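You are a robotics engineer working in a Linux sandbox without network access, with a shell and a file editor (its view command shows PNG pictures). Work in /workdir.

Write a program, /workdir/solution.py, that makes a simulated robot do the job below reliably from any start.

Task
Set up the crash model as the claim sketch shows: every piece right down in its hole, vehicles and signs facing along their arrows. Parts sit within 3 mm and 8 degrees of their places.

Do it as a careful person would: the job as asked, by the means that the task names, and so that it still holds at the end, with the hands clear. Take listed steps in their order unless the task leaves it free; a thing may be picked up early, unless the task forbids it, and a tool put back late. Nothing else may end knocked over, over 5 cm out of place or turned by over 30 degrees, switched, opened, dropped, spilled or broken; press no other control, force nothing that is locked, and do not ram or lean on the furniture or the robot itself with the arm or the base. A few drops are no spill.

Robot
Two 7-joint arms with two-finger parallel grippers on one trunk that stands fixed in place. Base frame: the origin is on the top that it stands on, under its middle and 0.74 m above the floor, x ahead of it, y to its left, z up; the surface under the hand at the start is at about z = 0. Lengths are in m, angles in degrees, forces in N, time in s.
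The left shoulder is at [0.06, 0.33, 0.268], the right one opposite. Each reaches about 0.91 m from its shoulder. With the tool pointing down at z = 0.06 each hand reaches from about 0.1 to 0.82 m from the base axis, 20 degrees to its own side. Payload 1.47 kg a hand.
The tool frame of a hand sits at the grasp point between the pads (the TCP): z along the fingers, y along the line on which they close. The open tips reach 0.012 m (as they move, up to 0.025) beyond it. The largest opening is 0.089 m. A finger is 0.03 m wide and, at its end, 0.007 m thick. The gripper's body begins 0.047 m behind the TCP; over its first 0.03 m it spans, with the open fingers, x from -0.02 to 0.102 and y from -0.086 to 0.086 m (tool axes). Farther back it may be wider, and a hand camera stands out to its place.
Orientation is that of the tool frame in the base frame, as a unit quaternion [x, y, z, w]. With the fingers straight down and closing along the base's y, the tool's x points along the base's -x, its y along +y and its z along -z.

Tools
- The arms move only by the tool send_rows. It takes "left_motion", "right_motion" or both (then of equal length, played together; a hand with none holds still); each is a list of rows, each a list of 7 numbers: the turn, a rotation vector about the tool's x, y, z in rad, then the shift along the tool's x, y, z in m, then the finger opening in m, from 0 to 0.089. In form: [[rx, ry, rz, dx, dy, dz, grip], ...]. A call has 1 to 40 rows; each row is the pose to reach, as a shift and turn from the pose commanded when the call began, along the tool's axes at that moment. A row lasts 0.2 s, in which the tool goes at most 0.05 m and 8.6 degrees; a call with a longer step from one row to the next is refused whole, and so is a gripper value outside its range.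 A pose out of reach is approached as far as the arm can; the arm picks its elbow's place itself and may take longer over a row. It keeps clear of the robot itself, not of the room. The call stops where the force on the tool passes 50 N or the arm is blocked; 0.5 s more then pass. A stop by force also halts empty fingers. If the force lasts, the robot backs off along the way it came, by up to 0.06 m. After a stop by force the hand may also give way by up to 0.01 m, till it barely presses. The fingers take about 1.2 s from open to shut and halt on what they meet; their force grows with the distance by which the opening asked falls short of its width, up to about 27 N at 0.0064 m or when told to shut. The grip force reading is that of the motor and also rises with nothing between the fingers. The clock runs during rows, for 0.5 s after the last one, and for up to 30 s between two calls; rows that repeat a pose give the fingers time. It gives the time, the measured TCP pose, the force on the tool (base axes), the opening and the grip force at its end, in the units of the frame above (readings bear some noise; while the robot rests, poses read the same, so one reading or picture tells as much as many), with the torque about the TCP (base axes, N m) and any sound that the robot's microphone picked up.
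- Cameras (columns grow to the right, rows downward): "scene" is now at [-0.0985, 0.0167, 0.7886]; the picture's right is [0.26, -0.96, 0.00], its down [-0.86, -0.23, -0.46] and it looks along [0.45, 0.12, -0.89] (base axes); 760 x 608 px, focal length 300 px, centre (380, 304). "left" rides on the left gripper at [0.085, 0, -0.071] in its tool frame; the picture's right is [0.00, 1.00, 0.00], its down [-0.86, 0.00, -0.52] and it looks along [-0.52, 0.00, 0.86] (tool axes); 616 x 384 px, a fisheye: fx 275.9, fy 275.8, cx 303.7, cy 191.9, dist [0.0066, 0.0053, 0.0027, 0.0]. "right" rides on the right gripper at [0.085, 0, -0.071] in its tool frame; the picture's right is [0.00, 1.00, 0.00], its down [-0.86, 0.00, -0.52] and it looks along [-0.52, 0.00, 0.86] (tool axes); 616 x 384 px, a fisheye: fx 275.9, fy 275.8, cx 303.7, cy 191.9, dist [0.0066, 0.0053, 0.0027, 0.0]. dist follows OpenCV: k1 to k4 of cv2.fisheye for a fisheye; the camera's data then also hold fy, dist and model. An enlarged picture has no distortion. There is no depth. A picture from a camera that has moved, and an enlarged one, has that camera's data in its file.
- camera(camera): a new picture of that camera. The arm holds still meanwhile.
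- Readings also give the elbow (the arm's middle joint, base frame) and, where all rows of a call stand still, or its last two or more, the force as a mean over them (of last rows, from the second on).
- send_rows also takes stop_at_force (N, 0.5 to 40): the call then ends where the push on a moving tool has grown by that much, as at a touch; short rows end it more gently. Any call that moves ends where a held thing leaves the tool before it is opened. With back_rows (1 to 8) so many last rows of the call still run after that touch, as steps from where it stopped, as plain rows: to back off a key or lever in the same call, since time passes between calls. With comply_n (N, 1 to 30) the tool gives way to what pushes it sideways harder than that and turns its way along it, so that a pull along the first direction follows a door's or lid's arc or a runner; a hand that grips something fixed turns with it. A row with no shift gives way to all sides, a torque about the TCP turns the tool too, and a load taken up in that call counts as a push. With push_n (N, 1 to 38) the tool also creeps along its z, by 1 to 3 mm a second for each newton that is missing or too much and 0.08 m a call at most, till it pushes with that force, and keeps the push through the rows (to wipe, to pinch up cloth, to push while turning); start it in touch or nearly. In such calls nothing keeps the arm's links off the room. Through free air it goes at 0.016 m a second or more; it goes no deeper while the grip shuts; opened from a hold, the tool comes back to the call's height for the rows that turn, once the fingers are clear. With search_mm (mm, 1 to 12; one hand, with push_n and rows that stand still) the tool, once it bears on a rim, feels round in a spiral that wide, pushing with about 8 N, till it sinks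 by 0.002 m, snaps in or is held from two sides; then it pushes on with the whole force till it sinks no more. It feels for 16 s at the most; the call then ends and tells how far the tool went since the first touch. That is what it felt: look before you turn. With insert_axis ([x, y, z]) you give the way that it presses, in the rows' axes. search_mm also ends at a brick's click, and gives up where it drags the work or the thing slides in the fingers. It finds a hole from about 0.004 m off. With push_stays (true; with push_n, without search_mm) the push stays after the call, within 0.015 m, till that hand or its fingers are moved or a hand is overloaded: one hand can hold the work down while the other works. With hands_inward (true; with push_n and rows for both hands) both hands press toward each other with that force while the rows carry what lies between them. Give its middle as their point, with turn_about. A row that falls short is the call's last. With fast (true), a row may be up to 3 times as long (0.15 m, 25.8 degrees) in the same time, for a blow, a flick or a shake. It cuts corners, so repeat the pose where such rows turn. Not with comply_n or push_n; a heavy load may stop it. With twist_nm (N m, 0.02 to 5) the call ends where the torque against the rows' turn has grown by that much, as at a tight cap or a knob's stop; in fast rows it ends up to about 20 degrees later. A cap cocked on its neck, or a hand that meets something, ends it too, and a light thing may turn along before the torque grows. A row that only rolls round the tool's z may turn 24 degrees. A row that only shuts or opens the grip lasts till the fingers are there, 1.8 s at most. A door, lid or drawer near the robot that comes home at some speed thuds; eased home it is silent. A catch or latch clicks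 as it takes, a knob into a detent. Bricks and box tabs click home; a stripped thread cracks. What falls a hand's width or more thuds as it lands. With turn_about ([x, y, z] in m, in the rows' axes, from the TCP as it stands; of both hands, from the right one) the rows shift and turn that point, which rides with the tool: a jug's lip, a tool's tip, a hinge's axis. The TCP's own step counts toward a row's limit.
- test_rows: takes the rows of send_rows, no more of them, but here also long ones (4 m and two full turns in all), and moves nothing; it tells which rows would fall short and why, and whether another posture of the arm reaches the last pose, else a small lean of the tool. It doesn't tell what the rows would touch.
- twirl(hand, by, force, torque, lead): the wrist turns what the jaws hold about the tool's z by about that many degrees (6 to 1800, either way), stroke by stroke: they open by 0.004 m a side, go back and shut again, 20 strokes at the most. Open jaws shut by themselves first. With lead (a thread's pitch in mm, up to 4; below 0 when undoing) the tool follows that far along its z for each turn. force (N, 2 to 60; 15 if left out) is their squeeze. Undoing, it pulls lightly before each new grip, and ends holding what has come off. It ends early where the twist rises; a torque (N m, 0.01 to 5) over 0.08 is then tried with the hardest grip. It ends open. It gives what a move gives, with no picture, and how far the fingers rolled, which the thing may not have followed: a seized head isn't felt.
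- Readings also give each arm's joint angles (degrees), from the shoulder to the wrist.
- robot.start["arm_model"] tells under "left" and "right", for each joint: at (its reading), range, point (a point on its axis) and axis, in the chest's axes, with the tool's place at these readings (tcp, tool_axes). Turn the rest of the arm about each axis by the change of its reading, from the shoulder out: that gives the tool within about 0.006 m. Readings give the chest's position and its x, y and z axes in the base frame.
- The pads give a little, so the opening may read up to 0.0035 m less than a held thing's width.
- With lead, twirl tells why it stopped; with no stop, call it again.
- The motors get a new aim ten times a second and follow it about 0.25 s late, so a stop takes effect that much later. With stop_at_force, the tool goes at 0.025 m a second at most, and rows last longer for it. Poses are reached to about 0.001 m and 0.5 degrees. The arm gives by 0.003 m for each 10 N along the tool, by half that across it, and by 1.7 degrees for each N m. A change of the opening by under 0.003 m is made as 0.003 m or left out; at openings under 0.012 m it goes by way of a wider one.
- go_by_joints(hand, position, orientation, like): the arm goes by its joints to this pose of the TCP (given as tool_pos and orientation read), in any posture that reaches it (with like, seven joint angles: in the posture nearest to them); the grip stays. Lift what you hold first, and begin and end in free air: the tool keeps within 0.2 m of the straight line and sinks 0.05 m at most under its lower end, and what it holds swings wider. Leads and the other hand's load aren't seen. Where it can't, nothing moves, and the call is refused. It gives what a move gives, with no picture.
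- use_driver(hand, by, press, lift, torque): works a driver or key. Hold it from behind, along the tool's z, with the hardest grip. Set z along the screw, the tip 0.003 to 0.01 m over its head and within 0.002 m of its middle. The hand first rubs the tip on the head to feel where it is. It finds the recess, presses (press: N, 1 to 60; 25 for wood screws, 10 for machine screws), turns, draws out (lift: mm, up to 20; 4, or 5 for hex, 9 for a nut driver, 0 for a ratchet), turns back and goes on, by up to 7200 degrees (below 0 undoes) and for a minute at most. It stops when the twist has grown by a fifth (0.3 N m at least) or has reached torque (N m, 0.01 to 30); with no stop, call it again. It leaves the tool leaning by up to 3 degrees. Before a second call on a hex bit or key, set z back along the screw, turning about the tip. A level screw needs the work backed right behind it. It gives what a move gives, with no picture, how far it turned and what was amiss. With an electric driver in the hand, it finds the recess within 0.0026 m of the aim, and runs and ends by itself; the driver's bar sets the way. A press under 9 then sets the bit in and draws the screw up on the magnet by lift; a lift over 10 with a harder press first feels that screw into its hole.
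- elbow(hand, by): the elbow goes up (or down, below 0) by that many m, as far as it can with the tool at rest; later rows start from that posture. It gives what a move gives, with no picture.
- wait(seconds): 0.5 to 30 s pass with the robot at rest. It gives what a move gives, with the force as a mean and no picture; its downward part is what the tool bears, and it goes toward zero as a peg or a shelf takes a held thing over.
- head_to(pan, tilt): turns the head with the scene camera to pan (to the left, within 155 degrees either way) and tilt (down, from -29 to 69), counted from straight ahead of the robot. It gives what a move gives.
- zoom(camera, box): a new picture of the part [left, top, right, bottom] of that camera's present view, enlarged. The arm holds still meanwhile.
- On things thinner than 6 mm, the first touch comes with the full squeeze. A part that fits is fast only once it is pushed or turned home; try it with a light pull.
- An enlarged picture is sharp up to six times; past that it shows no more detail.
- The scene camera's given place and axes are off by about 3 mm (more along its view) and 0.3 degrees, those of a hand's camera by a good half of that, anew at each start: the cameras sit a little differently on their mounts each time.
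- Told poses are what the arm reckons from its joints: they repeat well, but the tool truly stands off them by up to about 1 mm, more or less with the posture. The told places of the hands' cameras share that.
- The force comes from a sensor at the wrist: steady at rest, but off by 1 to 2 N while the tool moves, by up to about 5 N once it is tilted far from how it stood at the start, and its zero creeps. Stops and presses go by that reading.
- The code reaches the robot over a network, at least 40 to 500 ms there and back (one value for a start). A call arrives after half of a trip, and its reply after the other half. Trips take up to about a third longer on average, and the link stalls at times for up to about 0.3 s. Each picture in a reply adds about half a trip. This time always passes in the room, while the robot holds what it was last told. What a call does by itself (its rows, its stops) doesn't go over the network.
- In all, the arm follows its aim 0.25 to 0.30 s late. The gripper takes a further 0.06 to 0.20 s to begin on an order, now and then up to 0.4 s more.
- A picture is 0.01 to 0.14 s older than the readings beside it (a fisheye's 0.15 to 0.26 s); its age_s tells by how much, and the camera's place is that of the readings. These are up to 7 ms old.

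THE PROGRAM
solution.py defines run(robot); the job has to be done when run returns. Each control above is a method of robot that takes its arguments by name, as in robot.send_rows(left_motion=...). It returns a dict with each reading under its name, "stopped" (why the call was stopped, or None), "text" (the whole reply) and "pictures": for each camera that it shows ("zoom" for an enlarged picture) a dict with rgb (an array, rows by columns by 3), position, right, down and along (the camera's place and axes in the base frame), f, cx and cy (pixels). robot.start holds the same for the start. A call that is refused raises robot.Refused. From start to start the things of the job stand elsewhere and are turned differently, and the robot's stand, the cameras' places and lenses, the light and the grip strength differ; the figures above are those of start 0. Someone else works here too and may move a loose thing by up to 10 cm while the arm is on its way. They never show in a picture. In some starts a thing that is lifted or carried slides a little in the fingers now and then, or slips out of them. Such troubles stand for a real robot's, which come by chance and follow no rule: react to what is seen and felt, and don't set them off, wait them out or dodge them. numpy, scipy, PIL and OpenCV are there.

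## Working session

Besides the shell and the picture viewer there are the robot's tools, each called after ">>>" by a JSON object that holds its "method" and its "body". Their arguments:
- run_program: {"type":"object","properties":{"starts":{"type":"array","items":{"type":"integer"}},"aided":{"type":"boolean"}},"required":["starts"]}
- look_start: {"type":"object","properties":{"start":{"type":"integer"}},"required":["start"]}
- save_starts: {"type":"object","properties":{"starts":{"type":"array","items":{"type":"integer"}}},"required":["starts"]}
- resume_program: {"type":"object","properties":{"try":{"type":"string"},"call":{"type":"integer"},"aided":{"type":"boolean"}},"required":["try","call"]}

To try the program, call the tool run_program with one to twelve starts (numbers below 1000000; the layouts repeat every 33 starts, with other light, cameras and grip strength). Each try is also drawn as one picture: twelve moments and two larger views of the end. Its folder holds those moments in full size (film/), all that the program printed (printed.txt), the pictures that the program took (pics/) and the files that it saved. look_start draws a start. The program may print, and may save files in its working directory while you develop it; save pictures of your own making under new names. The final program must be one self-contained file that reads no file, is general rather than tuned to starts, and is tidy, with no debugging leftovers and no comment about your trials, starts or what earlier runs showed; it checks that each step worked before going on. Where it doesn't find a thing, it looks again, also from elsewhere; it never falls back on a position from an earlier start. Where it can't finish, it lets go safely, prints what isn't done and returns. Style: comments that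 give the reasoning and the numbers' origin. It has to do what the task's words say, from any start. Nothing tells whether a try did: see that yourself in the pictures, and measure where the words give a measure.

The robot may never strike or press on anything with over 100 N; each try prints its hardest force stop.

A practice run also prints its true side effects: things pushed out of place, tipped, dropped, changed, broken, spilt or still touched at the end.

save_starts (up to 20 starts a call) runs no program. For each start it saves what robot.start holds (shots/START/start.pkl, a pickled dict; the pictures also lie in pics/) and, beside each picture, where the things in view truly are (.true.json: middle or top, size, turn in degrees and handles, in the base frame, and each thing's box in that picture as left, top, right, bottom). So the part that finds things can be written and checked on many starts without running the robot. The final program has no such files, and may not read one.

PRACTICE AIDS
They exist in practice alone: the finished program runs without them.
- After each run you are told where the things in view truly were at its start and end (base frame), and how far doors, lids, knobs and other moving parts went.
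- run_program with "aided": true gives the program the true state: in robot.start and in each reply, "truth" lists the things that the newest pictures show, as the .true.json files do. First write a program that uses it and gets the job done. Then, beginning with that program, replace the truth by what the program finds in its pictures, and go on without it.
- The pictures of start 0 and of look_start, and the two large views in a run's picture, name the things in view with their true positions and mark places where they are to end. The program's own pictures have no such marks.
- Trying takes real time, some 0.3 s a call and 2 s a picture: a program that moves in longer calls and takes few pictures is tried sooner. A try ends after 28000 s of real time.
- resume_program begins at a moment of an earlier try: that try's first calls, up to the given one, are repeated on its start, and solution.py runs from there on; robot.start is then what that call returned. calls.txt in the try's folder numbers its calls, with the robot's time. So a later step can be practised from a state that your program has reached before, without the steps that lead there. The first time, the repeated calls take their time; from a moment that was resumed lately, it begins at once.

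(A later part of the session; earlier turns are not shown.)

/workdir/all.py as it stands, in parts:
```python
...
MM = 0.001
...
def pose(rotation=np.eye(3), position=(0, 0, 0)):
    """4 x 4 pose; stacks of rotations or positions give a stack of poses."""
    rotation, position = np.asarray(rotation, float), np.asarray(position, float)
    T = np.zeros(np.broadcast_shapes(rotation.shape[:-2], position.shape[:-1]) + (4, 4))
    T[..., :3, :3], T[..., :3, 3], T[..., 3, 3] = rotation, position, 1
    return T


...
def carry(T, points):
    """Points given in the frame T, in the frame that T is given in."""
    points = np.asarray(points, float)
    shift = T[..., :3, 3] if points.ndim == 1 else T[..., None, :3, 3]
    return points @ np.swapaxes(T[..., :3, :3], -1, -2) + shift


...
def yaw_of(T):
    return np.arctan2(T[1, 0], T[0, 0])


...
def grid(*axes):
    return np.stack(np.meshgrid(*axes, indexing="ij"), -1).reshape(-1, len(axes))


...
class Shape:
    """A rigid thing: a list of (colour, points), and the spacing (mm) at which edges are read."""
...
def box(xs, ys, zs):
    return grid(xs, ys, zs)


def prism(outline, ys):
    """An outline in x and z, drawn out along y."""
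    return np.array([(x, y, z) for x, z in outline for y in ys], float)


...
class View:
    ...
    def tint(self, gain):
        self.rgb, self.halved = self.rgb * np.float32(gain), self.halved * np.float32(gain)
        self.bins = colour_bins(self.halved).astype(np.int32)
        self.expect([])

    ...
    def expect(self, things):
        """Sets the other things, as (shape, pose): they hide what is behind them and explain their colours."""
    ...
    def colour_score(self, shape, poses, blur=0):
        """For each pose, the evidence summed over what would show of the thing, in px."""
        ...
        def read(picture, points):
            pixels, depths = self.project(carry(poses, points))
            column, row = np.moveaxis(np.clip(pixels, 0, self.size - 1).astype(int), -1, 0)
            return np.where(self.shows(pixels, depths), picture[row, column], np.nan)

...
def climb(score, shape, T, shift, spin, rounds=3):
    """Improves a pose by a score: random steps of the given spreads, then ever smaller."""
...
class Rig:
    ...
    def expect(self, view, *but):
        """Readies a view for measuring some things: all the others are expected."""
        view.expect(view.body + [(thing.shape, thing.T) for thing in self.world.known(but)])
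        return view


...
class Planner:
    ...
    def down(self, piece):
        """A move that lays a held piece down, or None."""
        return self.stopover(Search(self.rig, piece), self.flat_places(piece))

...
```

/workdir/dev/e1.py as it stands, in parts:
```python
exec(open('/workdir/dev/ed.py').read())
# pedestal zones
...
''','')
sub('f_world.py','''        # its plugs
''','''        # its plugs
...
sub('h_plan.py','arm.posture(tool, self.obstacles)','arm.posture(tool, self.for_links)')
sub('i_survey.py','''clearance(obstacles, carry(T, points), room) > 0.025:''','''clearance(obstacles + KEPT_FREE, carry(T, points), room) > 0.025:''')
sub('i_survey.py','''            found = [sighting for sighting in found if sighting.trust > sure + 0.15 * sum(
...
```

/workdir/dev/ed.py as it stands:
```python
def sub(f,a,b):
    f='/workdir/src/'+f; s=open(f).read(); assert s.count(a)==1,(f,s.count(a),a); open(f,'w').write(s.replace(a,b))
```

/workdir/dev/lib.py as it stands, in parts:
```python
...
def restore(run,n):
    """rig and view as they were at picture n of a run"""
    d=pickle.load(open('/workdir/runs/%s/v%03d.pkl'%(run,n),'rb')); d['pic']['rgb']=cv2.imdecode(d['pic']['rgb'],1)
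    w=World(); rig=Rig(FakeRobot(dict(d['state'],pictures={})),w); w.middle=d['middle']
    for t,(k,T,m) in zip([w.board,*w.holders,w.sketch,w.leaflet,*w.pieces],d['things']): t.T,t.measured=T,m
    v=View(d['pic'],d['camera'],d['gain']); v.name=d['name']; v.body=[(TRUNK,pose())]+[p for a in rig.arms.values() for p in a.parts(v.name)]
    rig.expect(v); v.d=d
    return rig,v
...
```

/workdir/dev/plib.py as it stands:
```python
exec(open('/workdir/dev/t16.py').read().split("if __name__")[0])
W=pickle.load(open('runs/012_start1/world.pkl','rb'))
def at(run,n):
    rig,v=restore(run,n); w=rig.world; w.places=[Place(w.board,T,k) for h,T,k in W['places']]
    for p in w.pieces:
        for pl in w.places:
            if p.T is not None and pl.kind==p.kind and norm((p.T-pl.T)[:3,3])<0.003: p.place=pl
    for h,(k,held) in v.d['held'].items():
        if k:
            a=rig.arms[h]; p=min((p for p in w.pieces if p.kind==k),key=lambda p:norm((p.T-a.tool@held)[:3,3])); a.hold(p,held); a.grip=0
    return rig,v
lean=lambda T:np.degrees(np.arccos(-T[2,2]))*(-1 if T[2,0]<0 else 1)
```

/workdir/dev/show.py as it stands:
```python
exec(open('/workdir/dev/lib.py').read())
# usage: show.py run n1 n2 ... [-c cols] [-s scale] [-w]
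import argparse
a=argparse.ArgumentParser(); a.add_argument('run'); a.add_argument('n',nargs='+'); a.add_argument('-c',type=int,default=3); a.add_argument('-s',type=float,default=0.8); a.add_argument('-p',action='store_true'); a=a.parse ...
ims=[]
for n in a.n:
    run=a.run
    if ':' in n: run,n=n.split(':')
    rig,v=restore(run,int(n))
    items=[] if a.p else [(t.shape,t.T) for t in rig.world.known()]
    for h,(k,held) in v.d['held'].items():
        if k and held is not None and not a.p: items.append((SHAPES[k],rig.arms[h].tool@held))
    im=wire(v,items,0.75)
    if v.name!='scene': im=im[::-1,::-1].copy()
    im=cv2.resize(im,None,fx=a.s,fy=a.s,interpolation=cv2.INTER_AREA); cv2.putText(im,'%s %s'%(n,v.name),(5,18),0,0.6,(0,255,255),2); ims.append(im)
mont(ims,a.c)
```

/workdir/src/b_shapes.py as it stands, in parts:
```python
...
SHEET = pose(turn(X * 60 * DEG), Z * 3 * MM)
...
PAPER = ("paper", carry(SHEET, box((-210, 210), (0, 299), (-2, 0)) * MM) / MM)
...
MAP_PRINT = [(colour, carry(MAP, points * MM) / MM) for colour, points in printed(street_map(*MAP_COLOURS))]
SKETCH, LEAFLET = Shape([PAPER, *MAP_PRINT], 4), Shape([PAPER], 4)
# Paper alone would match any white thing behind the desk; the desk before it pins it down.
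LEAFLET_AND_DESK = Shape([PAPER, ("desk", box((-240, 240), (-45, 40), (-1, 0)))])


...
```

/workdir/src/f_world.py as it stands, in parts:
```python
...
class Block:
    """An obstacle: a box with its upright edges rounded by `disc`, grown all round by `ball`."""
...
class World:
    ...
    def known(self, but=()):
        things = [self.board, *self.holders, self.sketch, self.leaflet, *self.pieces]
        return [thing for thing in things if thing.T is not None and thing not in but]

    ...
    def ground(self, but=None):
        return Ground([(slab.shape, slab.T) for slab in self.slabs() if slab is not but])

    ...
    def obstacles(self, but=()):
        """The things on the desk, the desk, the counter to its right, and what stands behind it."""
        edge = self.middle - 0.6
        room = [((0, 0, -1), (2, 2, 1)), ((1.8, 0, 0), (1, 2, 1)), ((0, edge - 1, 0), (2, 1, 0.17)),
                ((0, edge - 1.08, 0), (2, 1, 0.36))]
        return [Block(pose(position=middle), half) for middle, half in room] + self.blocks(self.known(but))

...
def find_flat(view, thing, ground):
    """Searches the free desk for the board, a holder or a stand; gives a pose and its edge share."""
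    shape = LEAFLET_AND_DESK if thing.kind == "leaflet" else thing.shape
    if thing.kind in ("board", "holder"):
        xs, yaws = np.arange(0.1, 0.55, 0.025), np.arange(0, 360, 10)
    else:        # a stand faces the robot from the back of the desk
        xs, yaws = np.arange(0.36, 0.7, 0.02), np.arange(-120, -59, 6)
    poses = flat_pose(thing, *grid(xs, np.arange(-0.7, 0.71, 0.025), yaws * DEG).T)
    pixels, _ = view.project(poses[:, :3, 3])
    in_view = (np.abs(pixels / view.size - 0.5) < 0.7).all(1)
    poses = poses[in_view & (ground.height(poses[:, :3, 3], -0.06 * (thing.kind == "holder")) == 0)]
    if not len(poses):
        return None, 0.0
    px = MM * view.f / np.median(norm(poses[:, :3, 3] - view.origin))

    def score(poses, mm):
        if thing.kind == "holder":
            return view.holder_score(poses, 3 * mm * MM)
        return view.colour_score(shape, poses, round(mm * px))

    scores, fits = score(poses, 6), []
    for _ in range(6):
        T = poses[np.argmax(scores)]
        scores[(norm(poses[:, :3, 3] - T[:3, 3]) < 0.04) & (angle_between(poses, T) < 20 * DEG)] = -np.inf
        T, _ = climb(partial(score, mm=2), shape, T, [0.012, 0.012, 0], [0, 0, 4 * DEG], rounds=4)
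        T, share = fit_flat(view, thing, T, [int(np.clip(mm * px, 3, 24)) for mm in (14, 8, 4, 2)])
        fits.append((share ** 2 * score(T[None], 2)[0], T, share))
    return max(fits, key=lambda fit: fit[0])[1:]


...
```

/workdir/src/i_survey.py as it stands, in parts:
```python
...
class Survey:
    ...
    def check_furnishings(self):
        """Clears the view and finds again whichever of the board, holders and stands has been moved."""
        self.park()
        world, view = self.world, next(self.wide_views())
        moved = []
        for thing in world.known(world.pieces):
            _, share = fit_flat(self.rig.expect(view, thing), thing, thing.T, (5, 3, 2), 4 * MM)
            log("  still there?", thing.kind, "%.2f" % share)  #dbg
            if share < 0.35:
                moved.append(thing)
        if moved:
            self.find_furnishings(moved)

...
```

```bash
cd /workdir; cp -r src src_bak9; python - <<'E'
exec(open('dev/ed.py').read())
sub('b_shapes.py','''SKETCH, LEAFLET = Shape([PAPER, *MAP_PRINT], 4), Shape([PAPER], 4)
# Paper alone would match any white thing behind the desk; the desk before it pins it down.
LEAFLET_AND_DESK = Shape([PAPER, ("desk", box((-240, 240), (-45, 40), (-1, 0)))])
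''','''SKETCH = Shape([PAPER, *MAP_PRINT], 4)


def leaflet_shape():
    """Bare paper would match any white thing behind the desk; the outlines of its eight pictures tell it apart."""
    aslant = np.array([(-177, 217.5), (-105, 200.6), (-123, 160.6), (-197.5, 180)])
    pictures = [("pale road", aslant + by) for by in ((200.5, -3.5), (301.5, -0.5), (0, -134.4), (100, -137.5))]
    pictures += [("pale road", [(-100.6, 237), (-0.6, 216), (-0.6, 139), (-40, 139), (-100.6, 154)]),
                 ("road", aslant), ("road", aslant + (201, -121)), ("road", grid((105, 196), (29.4, 98)))]
    return Shape([PAPER, *((colour, carry(SHEET, prism(outline, (-0.01, 0.02))[:, [0, 2, 1]] * MM) / MM)
                           for colour, outline in pictures)], 4)


LEAFLET = leaflet_shape()
''')
sub('f_world.py','''    shape = LEAFLET_AND_DESK if thing.kind == "leaflet" else thing.shape
''','')
sub('f_world.py','''        return view.colour_score(shape, poses, round(mm * px))''','''        return view.colour_score(thing.shape, poses, round(mm * px))''')
sub('f_world.py','''climb(partial(score, mm=2), shape, T,''','''climb(partial(score, mm=2), thing.shape, T,''')
E
cat > /tmp/t4.py <<'E'
exec(open('/workdir/dev/plib.py').read())
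part=int(sys.argv[1])
runs=[r.split('/')[1] for r in sorted(glob.glob('runs/0[12]*_start*/v001.pkl'))]
seen=set()
for run in runs[::-1][part::2]:
    try:
        rig,v=restore(run,1); w=rig.world
        rig2,v2=restore(run,12)
    except Exception as e: continue
    if v.name!='scene' or rig2.world.sketch.T is None: continue
    out=[]
    ref=rig2.world.leaflet.T
    for n in (1,2,3,4,5):
        rig,v=restore(run,n); w=rig.world
        if n>1 and (w.leaflet.T is not None): break
        w.board.T,w.sketch.T=rig2.world.board.T,rig2.world.sketch.T
        if n==1: v.tint(rig2.gains['scene']*0+restore(run,9)[1].d['gain'] if restore(run,9)[1].name=='scene' else 1)
        T,share=find_flat(rig.expect(v,w.leaflet),w.leaflet,w.ground(w.leaflet))
        out.append('%d%s %.2f (%.0f %.0f %.0f)'%(n,v.name[0],share,*(T[:2,3]/MM),np.degrees(yaw_of(T))))
    print(run,'ref',None if ref is None else ((ref[:2,3]/MM).round(),round(np.degrees(yaw_of(ref)))),'sk',(w.sketch.T[:2,3]/MM).round(),' | '.join(out),flush=True)
E
export OMP_NUM_THREADS=1; (python /tmp/t4.py 0 > /tmp/o0 2>&1 &) ; python /tmp/t4.py 1 > /tmp/o1 2>&1; sleep 8; cat /tmp/o0 /tmp/o1 | sort | sed 's/array//g' | cut -c1-220
```

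```text
                                                                                                           ~~~~~~~~~~^^^^^^
    print(run,'ref',None if ref is None else ((ref[:2,3]/MM).round(),round(np.degrees(yaw_of(ref)))),'sk',(w.sketch.T[:2,3]/MM).round(),' | '.join(out),flush=True)
  File "/tmp/t4.py", line 20, in <module>
010_start0 ref (([530., 332.]), -89) sk [ 523. -102.] 1s 0.87 (530 332 -89)
011_start26 ref (([530., 346.]), -90) sk [ 534. -105.] 1s 0.82 (532 347 -90)
011_start31 ref (([467., 198.]), -87) sk [ 459. -292.] 1s 0.86 (467 198 -87) | 2s 0.87 (467 198 -87)
012_start1 ref (([523., 368.]), -92) sk [ 526. -120.] 1s 0.88 (524 368 -91)
012_start19 ref (([510., 374.]), -90) sk [526. -98.] 1s 0.83 (512 377 -91) | 2s 0.76 (511 376 -91)
012_start26 ref (([532., 345.]), -89) sk [ 534. -105.] 1s 0.82 (532 347 -90)
013_start1 ref (([531., 375.]), -92) sk [ 526. -120.] 1s 0.87 (524 368 -91)
013_start22 ref (([526., 158.]), -88) sk [ 507. -363.] 1s 0.84 (519 153 -88)
015_start13 ref (([520., 368.]), -86) sk [ 536. -101.] 1s 0.87 (516 365 -85)
015_start22 ref (([526., 158.]), -88) sk [ 507. -363.] 1s 0.84 (519 153 -88)
015_start6 ref (([532., 355.]), -90) sk [ 526. -107.] 1s 0.88 (532 355 -90)
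016_start1 ref (([531., 375.]), -92) sk [ 526. -120.] 1s 0.87 (524 368 -91)
016_start13 ref (([519., 368.]), -86) sk [ 536. -101.] 1s 0.87 (516 365 -85)
016_start19 ref (([511., 379.]), -91) sk [526. -98.] 1s 0.84 (512 377 -91)
016_start22 ref (([526., 158.]), -88) sk [ 507. -363.] 1s 0.84 (519 153 -88)
016_start27 ref (([529., 249.]), -92) sk [ 528. -204.] 1s 0.83 (526 251 -92)
016_start6 ref (([532., 356.]), -90) sk [ 526. -107.] 1s 0.87 (532 355 -90)
017_start0 ref (([533., 330.]), -89) sk [ 523. -102.] 1s 0.87 (530 332 -89)
017_start19 ref (([511., 379.]), -91) sk [526. -98.] 1s 0.84 (512 377 -91)
017_start2 ref (([478., 243.]), -90) sk [ 465. -251.] 1s 0.85 (479 239 -90)
017_start27 ref (([529., 249.]), -92) sk [ 528. -204.] 1s 0.83 (526 251 -92)
017_start3 ref (([521., 265.]), -88) sk [ 530. -264.] 1s 0.85 (519 271 -88)
017_start4 ref (([471., 266.]), -90) sk [ 485. -185.] 1s 0.78 (470 266 -89)
017_start5 ref (([518., 453.]), -91) sk [505. -23.] 1s 0.89 (519 450 -91)
020_start0 ref (([534., 330.]), -89) sk [ 523. -102.] 1s 0.87 (530 332 -89)
020_start25 ref (([522., 190.]), -88) sk [ 522. -249.] 1s 0.82 (522 194 -88)
020_start26 ref (([529., 343.]), -89) sk [ 534. -105.] 1s 0.81 (532 347 -90)
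020_start28 ref (([537., 283.]), -89) sk [ 528. -150.] 1s 0.78 (537 289 -90)
020_start30 ref (([534., 244.]), -92) sk [ 524. -229.] 1s 0.83 (534 244 -92)
020_start4 ref (([471., 266.]), -90) sk [ 485. -185.] 1s 0.78 (470 266 -89)
020_start5 ref (([524., 451.]), -91) sk [505. -23.] 1s 0.88 (519 450 -91)
023_start12 ref (([529., 254.]), -91) sk [ 521. -245.] 1s 0.81 (523 254 -91)
023_start23 ref (([524., 361.]), -91) sk [ 528. -104.] 1s 0.85 (519 359 -91)
023_start24 ref (([529., 138.]), -91) sk [ 545. -317.] 1s 0.82 (534 142 -91)
023_start30 ref (([534., 244.]), -92) sk [ 524. -229.] 1s 0.83 (534 244 -92)
023_start32 ref (([521., 333.]), -87) sk [522. -98.] 1s 0.87 (522 336 -87)
023_start4 ref (([471., 266.]), -90) sk [ 485. -185.] 1s 0.78 (470 266 -89)
023_start8 ref (([531., 399.]), -90) sk [ 535. -125.] 1s 0.87 (535 397 -90)
024_start10 ref (([521., 396.]), -88) sk [ 524. -100.] 1s 0.81 (518 401 -87)
024_start11 ref (([539., 504.]), -90) sk [533.   3.] 1s 0.90 (535 480 -89)
024_start18 ref (([484., 403.]), -93) sk [489. -60.] 1s 0.45 (487 406 -91)
024_start20 ref (([513., 323.]), -91) sk [ 519. -170.] 1s 0.82 (517 331 -92) | 2s 0.83 (518 330 -92) | 3s 0.83 (517 332 -92) | 4s 0.46 (515 316 -91)
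024_start7 ref (([500., 335.]), -90) sk [ 516. -162.] 1s 0.82 (506 343 -90) | 2s 0.82 (505 342 -90) | 3s 0.82 (508 343 -90) | 4s 0.48 (501 332 -89)
024_start9 ref (([536., 226.]), -90) sk [ 536. -213.] 1s 0.79 (534 228 -90)
026_start14 ref (([525., 244.]), -90) sk [ 527. -205.] 1s 0.81 (525 240 -89) | 2s 0.83 (525 240 -89)
026_start15 ref (([530., 191.]), -88) sk [ 527. -254.] 1s 0.84 (530 191 -88)
026_start16 ref (([527., 344.]), -90) sk [ 507. -143.] 1s 0.90 (525 347 -90)
026_start17 ref (([529.,  45.]), -91) sk [ 506. -449.] 1s 0.84 (524 47 -91)
026_start21 ref (([504., 253.]), -90) sk [ 545. -190.] 1s 0.86 (509 250 -90)
026_start29 ref (([519., 288.]), -92) sk [ 533. -213.] 1s 0.81 (523 293 -92)
026_start31 ref (([468., 195.]), -87) sk [ 459. -292.] 1s 0.86 (467 198 -87)
027_start103 ref (([472., 260.]), -90) sk [ 481. -187.] 1s 0.82 (469 263 -90)
027_start109 ref (([523., 395.]), -88) sk [ 525. -109.] 1s 0.81 (523 391 -88)
027_start110 ref None sk [534.   5.] 1s 0.90 (531 477 -90) | 2s 0.87 (532 479 -90) | 3s 0.85 (531 477 -90) | 4s 0.14 (647 -480 -121) | 5l 0.25 (618 597 -118)
027_start117 ref None sk [489. -62.] 1s 0.86 (482 407 -92) | 2s 0.76 (482 407 -92) | 3s 0.36 (474 392 -88) | 4s 0.89 (482 407 -92) | 5l 0.25 (701 619 -89)
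027_start119 ref (([514., 326.]), -92) sk [ 510. -176.] 1s 0.81 (510 326 -92)
027_start124 ref (([524., 189.]), -89) sk [ 516. -250.] 1s 0.83 (519 190 -89)
027_start129 ref (([535., 244.]), -92) sk [ 527. -228.] 1s 0.84 (535 245 -92)
Traceback (most recent call last):
TypeError: 'NoneType' object is not subscriptable
```

```bash
cd /workdir; python - <<'E'
exec(open('dev/ed.py').read())
sub('f_world.py','''        return [Block(pose(position=middle), half) for middle, half in room] +''','''        if self.leaflet.T is None and self.sketch.T is not None:        # unseen, it may be anywhere in line with it
            room.append(((self.sketch.T[0, 3] + 1, 0, 0), (1, 2, 0.27)))
        return [Block(pose(position=middle), half) for middle, half in room] +''')
sub('i_survey.py','''        moved = []
        for thing in world.known(world.pieces):''','''        moved = [thing for thing in (world.leaflet, *world.holders) if thing.T is None]
        for thing in world.known(world.pieces):''')
sub('i_survey.py','''whichever of the board, holders and stands has been moved."""''','''whichever of the board, holders and stands is moved or missing."""''')
E
grep -n "bus" runs/027_start110/log.txt | cut -c1-170 | head -60; sed -n 30,60p src/b_shapes.py
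```

```text
39:[15] read bus (-22, 88, 0) 3 match 0.83 lead 5899
85:[100]   found bus left 0.79 [189. 509.  14.] up -0.09
104:[110]   examined bus as bus 0.87 [189.6 509.2  14.1] moved 0.6 up -0.08 gap 0.2 plain
309:[246] MOVE bus up -0.08 left w8 tip [ -0.  -6. -12.] lean -15/-15 cost 5.6 -> flat [ 0.   1.  -0.1] t=444
315:[247]   examined bus as bus 0.85 [188.8 508.3  13.3] moved 1.4 up -0.08 gap -0.5 plain
318:[280]   replan bus up -0.08 left w8 tip [ -0.  -6. -14.] lean -5/-5 cost 4.5 -> flat [ 0.   1.  -0.1]
322:[280] SETBACK Setback("the bus didn't come between the pads") 
323:[301] MOVE bus up -0.08 left w8 tip [ -0.  -6. -14.] lean 5/5 cost 5.9 -> flat [ 0.   1.  -0.1] t=520
327:[302]   examined bus as bus 0.88 [185.8 509.4  13.9] moved 3.3 up -0.07 gap 0.1 plain
330:[315]   replan bus up -0.07 left w8 tip [ -0.  -6. -14.] lean 6/5 cost 4.6 -> flat [ 0.   1.  -0.1]
334:[315] SETBACK Setback("the bus didn't come between the pads") 
335:[328] MOVE bus up -0.07 left w8 tip [ -0.  -6. -12.] lean 16/15 cost 5.2 -> flat [ 0.   1.  -0.1] t=569
338:[328]   examined bus as bus 0.93 [186.1 509.5  14. ] moved 0.3 up -0.08 gap 0.3 plain
341:[338]   replan bus up -0.08 left w8 tip [ -0.  -6. -12.] lean 15/15 cost 4.4 -> flat [ 0.   1.  -0.1]
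345:[338] SETBACK Setback("the bus didn't come between the pads") 
346:[351] MOVE bus up -0.08 left w8 tip [ -0.  -6. -12.] lean -15/-15 cost 5.0 -> flat [ 0.   1.  -0.1] t=600
349:[351]   examined bus as bus 0.85 [189.  508.3  13.3] moved 3.2 up -0.08 gap -0.5 plain
352:[370]   replan bus up -0.08 left w8 tip [ -0.  -6. -12.] lean -15/-15 cost 5.6 -> flat [ 0.   1.  -0.1]
356:[370] SETBACK Setback("the bus didn't come between the pads") 
357:[374] MOVE bus up -0.08 left w8 tip [ -0.  -6. -14.] lean 5/5 cost 5.9 -> flat [ 0.   1.  -0.1] t=645
360:[375]   examined bus as bus 0.89 [185.9 509.6  13.8] moved 3.4 up -0.08 gap -0.0 plain
363:[376]   replan bus up -0.08 left w8 tip [ -0.  -6. -14.] lean 5/5 cost 4.5 -> flat [ 0.   1.  -0.1]
367:[376] SETBACK Setback("the bus didn't come between the pads") 
368:[385] MOVE bus up -0.08 left w8 tip [ -0.  -6. -12.] lean 15/15 cost 4.3 -> flat [ 0.   1.  -0.1] t=665
371:[385]   examined bus as bus 0.93 [185.8 509.7  14. ] moved 0.2 up -0.06 gap 0.1 plain
374:[395]   replan bus up -0.06 left w8 tip [ -0.  -6. -12.] lean 17/15 cost 5.6 -> flat [ 0.   1.  -0.1]
378:[395] SETBACK Setback("the bus didn't come between the pads") 
379:[408] MOVE bus up -0.06 left w8 tip [ -0.  -6. -12.] lean -17/-15 cost 4.9 -> flat [ 0.   1.  -0.1] t=692
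382:[409]   examined bus as bus 0.85 [188.6 507.9  13.2] moved 3.4 up -0.08 gap -0.5 plain
385:[428]   replan bus up -0.08 left w8 tip [ -0.  -6. -12.] lean -15/-15 cost 3.5 -> flat [ 0.   1.  -0.1]
389:[428] SETBACK Setback("the bus didn't come between the pads") 
390:[430] MOVE bus up -0.08 left w8 tip [ -0.  -6. -14.] lean -5/-5 cost 4.3 -> flat [ 0.   1.  -0.1] t=738
393:[430]   examined bus as bus 0.88 [189.  508.1  13.5] moved 0.5 up -0.08 gap -0.2 plain
396:[432]   replan bus up -0.08 left w8 tip [ -0.  -6. -14.] lean -5/-5 cost 4.2 -> flat [ 0.   1.  -0.1]
400:[432] SETBACK Setback("the bus didn't come between the pads") 
401:[452] MOVE bus up -0.08 left w8 tip [ -0.  -6. -12.] lean 15/15 cost 5.8 -> flat [ 0.   1.  -0.1] t=751
404:[453]   examined bus as bus 0.92 [185.8 509.7  14. ] moved 3.6 up -0.08 gap 0.2 plain
407:[469]   replan bus up -0.08 left w8 tip [ -0.  -6. -12.] lean 16/15 cost 4.0 -> flat [ 0.   1.  -0.1]
411:[469] SETBACK Setback("the bus didn't come between the pads") 
412:[477] MOVE bus up -0.08 left w8 tip [ -0.  -6. -12.] lean -16/-15 cost 5.0 -> flat [ 0.   1.  -0.1] t=801
415:[478]   examined bus as bus 0.87 [188.6 508.2  13.2] moved 3.2 up -0.08 gap -0.5 plain
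418:[491]   replan bus up -0.08 left w8 tip [ -0.  -6. -12.] lean -15/-15 cost 3.5 -> flat [ 0.   1.  -0.1]
422:[491] SETBACK Setback("the bus didn't come between the pads") 
423:[506] MOVE bus up -0.08 left w8 tip [ -0.  -6. -14.] lean -5/-5 cost 4.8 -> flat [ 0.   1.  -0.1] t=836
426:[506]   examined bus as bus 0.88 [188.7 508.1  13.4] moved 0.3 up -0.08 gap -0.3 plain
429:[521]   replan bus up -0.08 left w8 tip [ -0.  -6. -14.] lean -5/-5 cost 4.7 -> flat [ 0.   1.  -0.1]
433:[521] SETBACK Setback("the bus didn't come between the pads") 
434:[554] MOVE bus up -0.08 left w8 tip [ -0.  -6. -12.] lean 15/15 cost 5.9 -> flat [ 0.   1.  -0.1] t=875
437:[555]   examined bus as bus 0.91 [185.9 509.5  14.2] moved 3.3 up -0.08 gap 0.3 plain
440:[577]   replan bus up -0.08 left w8 tip [ -0.  -6. -12.] lean 16/15 cost 4.3 -> flat [ 0.   1.  -0.1]
444:[577] SETBACK Setback("the bus didn't come between the pads") 
1028:[696] END ['bus'] 1588.5
    rear, front, roof_rear, roof_front = cabin
    body = [(-end, 3), (end, 3), (end, waist - 3.2), (end - 7.1, waist), (-end, waist)]
    house = [(rear, waist), (front, waist), (roof_front, roof), (roof_rear, roof)]
    parts = [peg(3), (colour, bevelled(prism(body, (-13, 13)), 0.9)),
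             (colour, bevelled(prism(house, (-12.05, 12.05)), 0.9)), *extra]
    sill, lintel = waist + 2.15, roof - 2.25

    def wall(z):
        return np.interp(z, (waist, roof), (rear, roof_rear)), np.interp(z, (waist, roof), (front, roof_front))

    for which, out in ((0, -0.2), (1, 0.2)):        # rear window and windscreen
        glass = [(wall(z)[which] + k * out, z) for z in (waist + 1.3, lintel) for k in (1, -1)]
        parts.append(("black", prism(glass, (-10, 10))))
    low, high = ([wall(z)[0] + 2, *pillars, wall(z)[1] - 1.9] for z in (sill, lintel))
    for k in range(len(pillars) + 1):
        pane = [(low[k] + 0.95, sill), (low[k + 1] - 0.95, sill),
                (high[k + 1] - 0.95, lintel), (high[k] + 0.95, lintel)]
        parts.append(("black", prism(pane, (-12.2, 12.2))))
    for x, side in product((-0.31 * length, 0.31 * length), (1, -1)):
        for shade, radius, ys in (("black", 5.46, (9.75, 13.8)), ("grey", 3, (13.5, 14.1))):
            disc = lathe((radius, side * ys[0]), (radius, side * ys[1]), sides=14)
            parts.append((shade, disc[:, [0, 2, 1]] + (x, 0, 5.45)))
    for side in (1, -1):
        parts.append(("cream", box((end - 1, end + 0.4), (side * 5.6, side * 10.7), (waist - 7.3, waist - 4.5))))
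    return Shape(parts)


def post(colour, height, *parts):
    foot, pole = lathe((6.9, 0), (6.9, 8.1), (2.3, 10.4)), lathe((2.3, 10.3), (2.3, height))
    return Shape([peg(), (colour, foot), (colour, pole), *parts])
```

```bash
cd /workdir; python dev/show.py 027_start110 79 80 81 -c 3 -s 0.9
```

```text
(no output)
```

View /workdir/v/m.png

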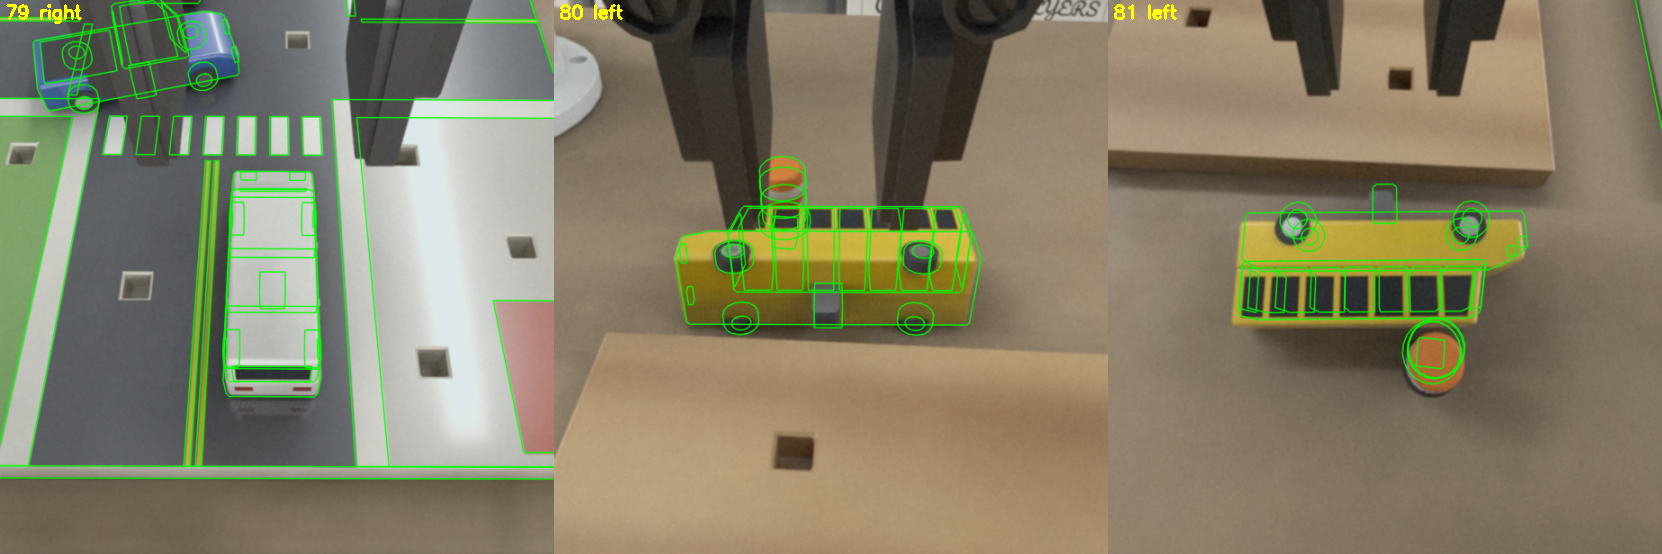

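```bash
cd /workdir; grep -n "holder" runs/027_start110/log.txt | cut -c1-170 | head -20; for r in runs/02[0-7]_start*; do [ -f $r/log.txt ] && echo $r $(grep "] holder" $r/log.txt | head -9| sed 's/.*array(\[ *\([-0-9]*\)[.0-9]* *, *\([-0-9]*\).*yaw \([-0-9]*\).* share \([0-9.]*\).*/(\1,\2,\3)\4/' | tr '\n' ' '); done
```

```text
8:[4] holder (array([382.04, -89.18,  16.71]), 'yaw -91.4 share 0.89')
9:[5] holder (array([434.68, 559.24,  18.07]), 'yaw -0.0 share 0.49')
12:[6] holder (array([433.36, 559.04,  17.98]), 'yaw -2.5 share 0.42')
15:[7] holder (array([504.76, 458.03,  18.04]), 'yaw 107.5 share 0.33')
18:[9] holder (array([ 392.63, -268.34,   18.09]), 'yaw 174.5 share 0.14')
21:[10] holder (array([236.38, 534.77,  18.24]), 'yaw -90.2 share 0.43')
24:[11] holder (array([396.42, 499.83,  18.01]), 'yaw -88.1 share 0.47')
53:[15]   still there? holder 0.91
126:[115]     refit holder share 0.74 [-1.97 -1.02  0.23] [0.4  0.2  0.21]
132:[115]     refit holder share 0.88 [-0.65 -0.06 -0.13] [-0.31 -0.36 -0.1 ]
137:[121]     refit holder share 0.92 [ 1.14  0.76 -0.26] [-0.08  0.35 -0.07]
159:[129]     refit holder share 0.98 [ 3.18 -0.05  0.09] [ 0.07 -0.17  0.22]
166:[129]   still there? holder 0.92
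450:[580]     refit holder share 0.86 [ 0.07 -2.32  0.04] [-0.12  0.07  0.02]
531:[601]   still there? holder 0.92
658:[628]     refit holder share 0.88 [-2.5  -0.43  0.24] [ 0.25 -0.23 -0.22]
794:[658]     refit holder share 0.76 [ 2.6   1.27 -0.22] [-0.18  0.12  0.26]
800:[660]     refit holder share 0.84 [-3.16  1.88 -0.05] [0.23 0.06 0.04]
860:[669]     refit holder share 0.78 [ 3.06 -0.44 -0.4 ] [-0.26 -0.26  0.04]
884:[671]     refit holder share 0.87 [0.07 0.42 0.32] [-0.1   0.2  -0.29]
runs/020_start0 (338,-192,-89)0.77 (310,422,-94)0.57
runs/020_start25 (328,-279,-87)0.70 (337,333,-89)0.52
runs/020_start26 (334,-233,-91)0.79 (345,438,-90)0.90
runs/020_start28 (340,-240,-90)0.75 (349,380,-94)0.79
runs/020_start30 (336,-295,-90)0.86 (339,332,-90)0.76
runs/020_start4 (279,-246,-96)0.74 (303,367,-90)0.67
runs/020_start5 (360,-74,-91)0.89 (336,531,-90)0.79
runs/021_start4
runs/022_start30
runs/023_start12 (316,-278,-85)0.87 (303,336,-91)0.75
runs/023_start23 (335,-194,-89)0.72 (333,424,-88)0.88
runs/023_start24 (360,-395,-89)0.84 (335,238,-89)0.69
runs/023_start30 (336,-295,-90)0.86 (339,332,-90)0.76
runs/023_start32 (323,-179,-84)0.73 (338,436,-89)0.66
runs/023_start4 (279,-246,-96)0.75 (303,368,-90)0.75
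runs/023_start8 (327,-188,-93)0.85 (344,431,-90)0.80
runs/024_start10 (345,-184,-91)0.85 (323,432,-86)0.82
runs/024_start11 (385,-88,-91)0.90 (438,563,0)0.52 (342,534,-90)0.86
runs/024_start18 (288,-141,-90)0.86 (292,488,-90)0.88
runs/024_start20 (351,-243,-93)0.77 (342,386,-90)0.79
runs/024_start29 (343,-293,-89)0.74 (345,329,-93)0.77
runs/024_start7 (342,-247,-89)0.77 (340,382,-90)0.88
runs/024_start9 (337,-295,-90)0.81 (349,327,-87)0.79
runs/026_start14 (339,-300,-89)0.82 (337,329,-89)0.80
runs/026_start15 (340,-344,-89)0.87 (338,284,-89)0.78
runs/026_start16 (336,-191,-90)0.77 (338,438,-90)0.71
runs/026_start17 (380,172,-91)0.85 (419,-486,32)0.33 (366,-528,-0)0.62
runs/026_start21 (346,-249,-90)0.76 (358,371,-90)0.72
runs/026_start29 (343,-293,-89)0.75 (345,329,-93)0.77
runs/026_start31 (288,286,-89)0.81 (291,-322,-87)0.80
runs/027_start103 (276,-248,-96)0.74 (303,365,-90)0.91
runs/027_start109 (345,-192,-92)0.84 (327,422,-86)0.61
runs/027_start110 (382,-89,-91)0.89 (434,559,-0)0.49 (433,559,-2)0.42 (504,458,107)0.33 (392,-268,174)0.14 (236,534,-90)0.43 (396,499,-88)0.47
runs/027_start117 (288,-144,-90)0.88 (535,577,59)0.30 (338,528,-22)0.40 (520,289,-0)0.30 (475,-144,89)0.45 (290,486,-89)0.93
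runs/027_start119 (343,-249,-93)0.76 (334,375,-90)0.50
runs/027_start124 (330,-279,-87)0.84 (336,335,-90)0.86
runs/027_start129 (340,-293,-90)0.88 (339,332,-90)0.87
```

```bash
cd /workdir; python dev/show.py 027_start110 1 2 3 4 5 9 -c 3 -s 0.7; cp v/m.png v/m2.png
```

```text
(no output)
```

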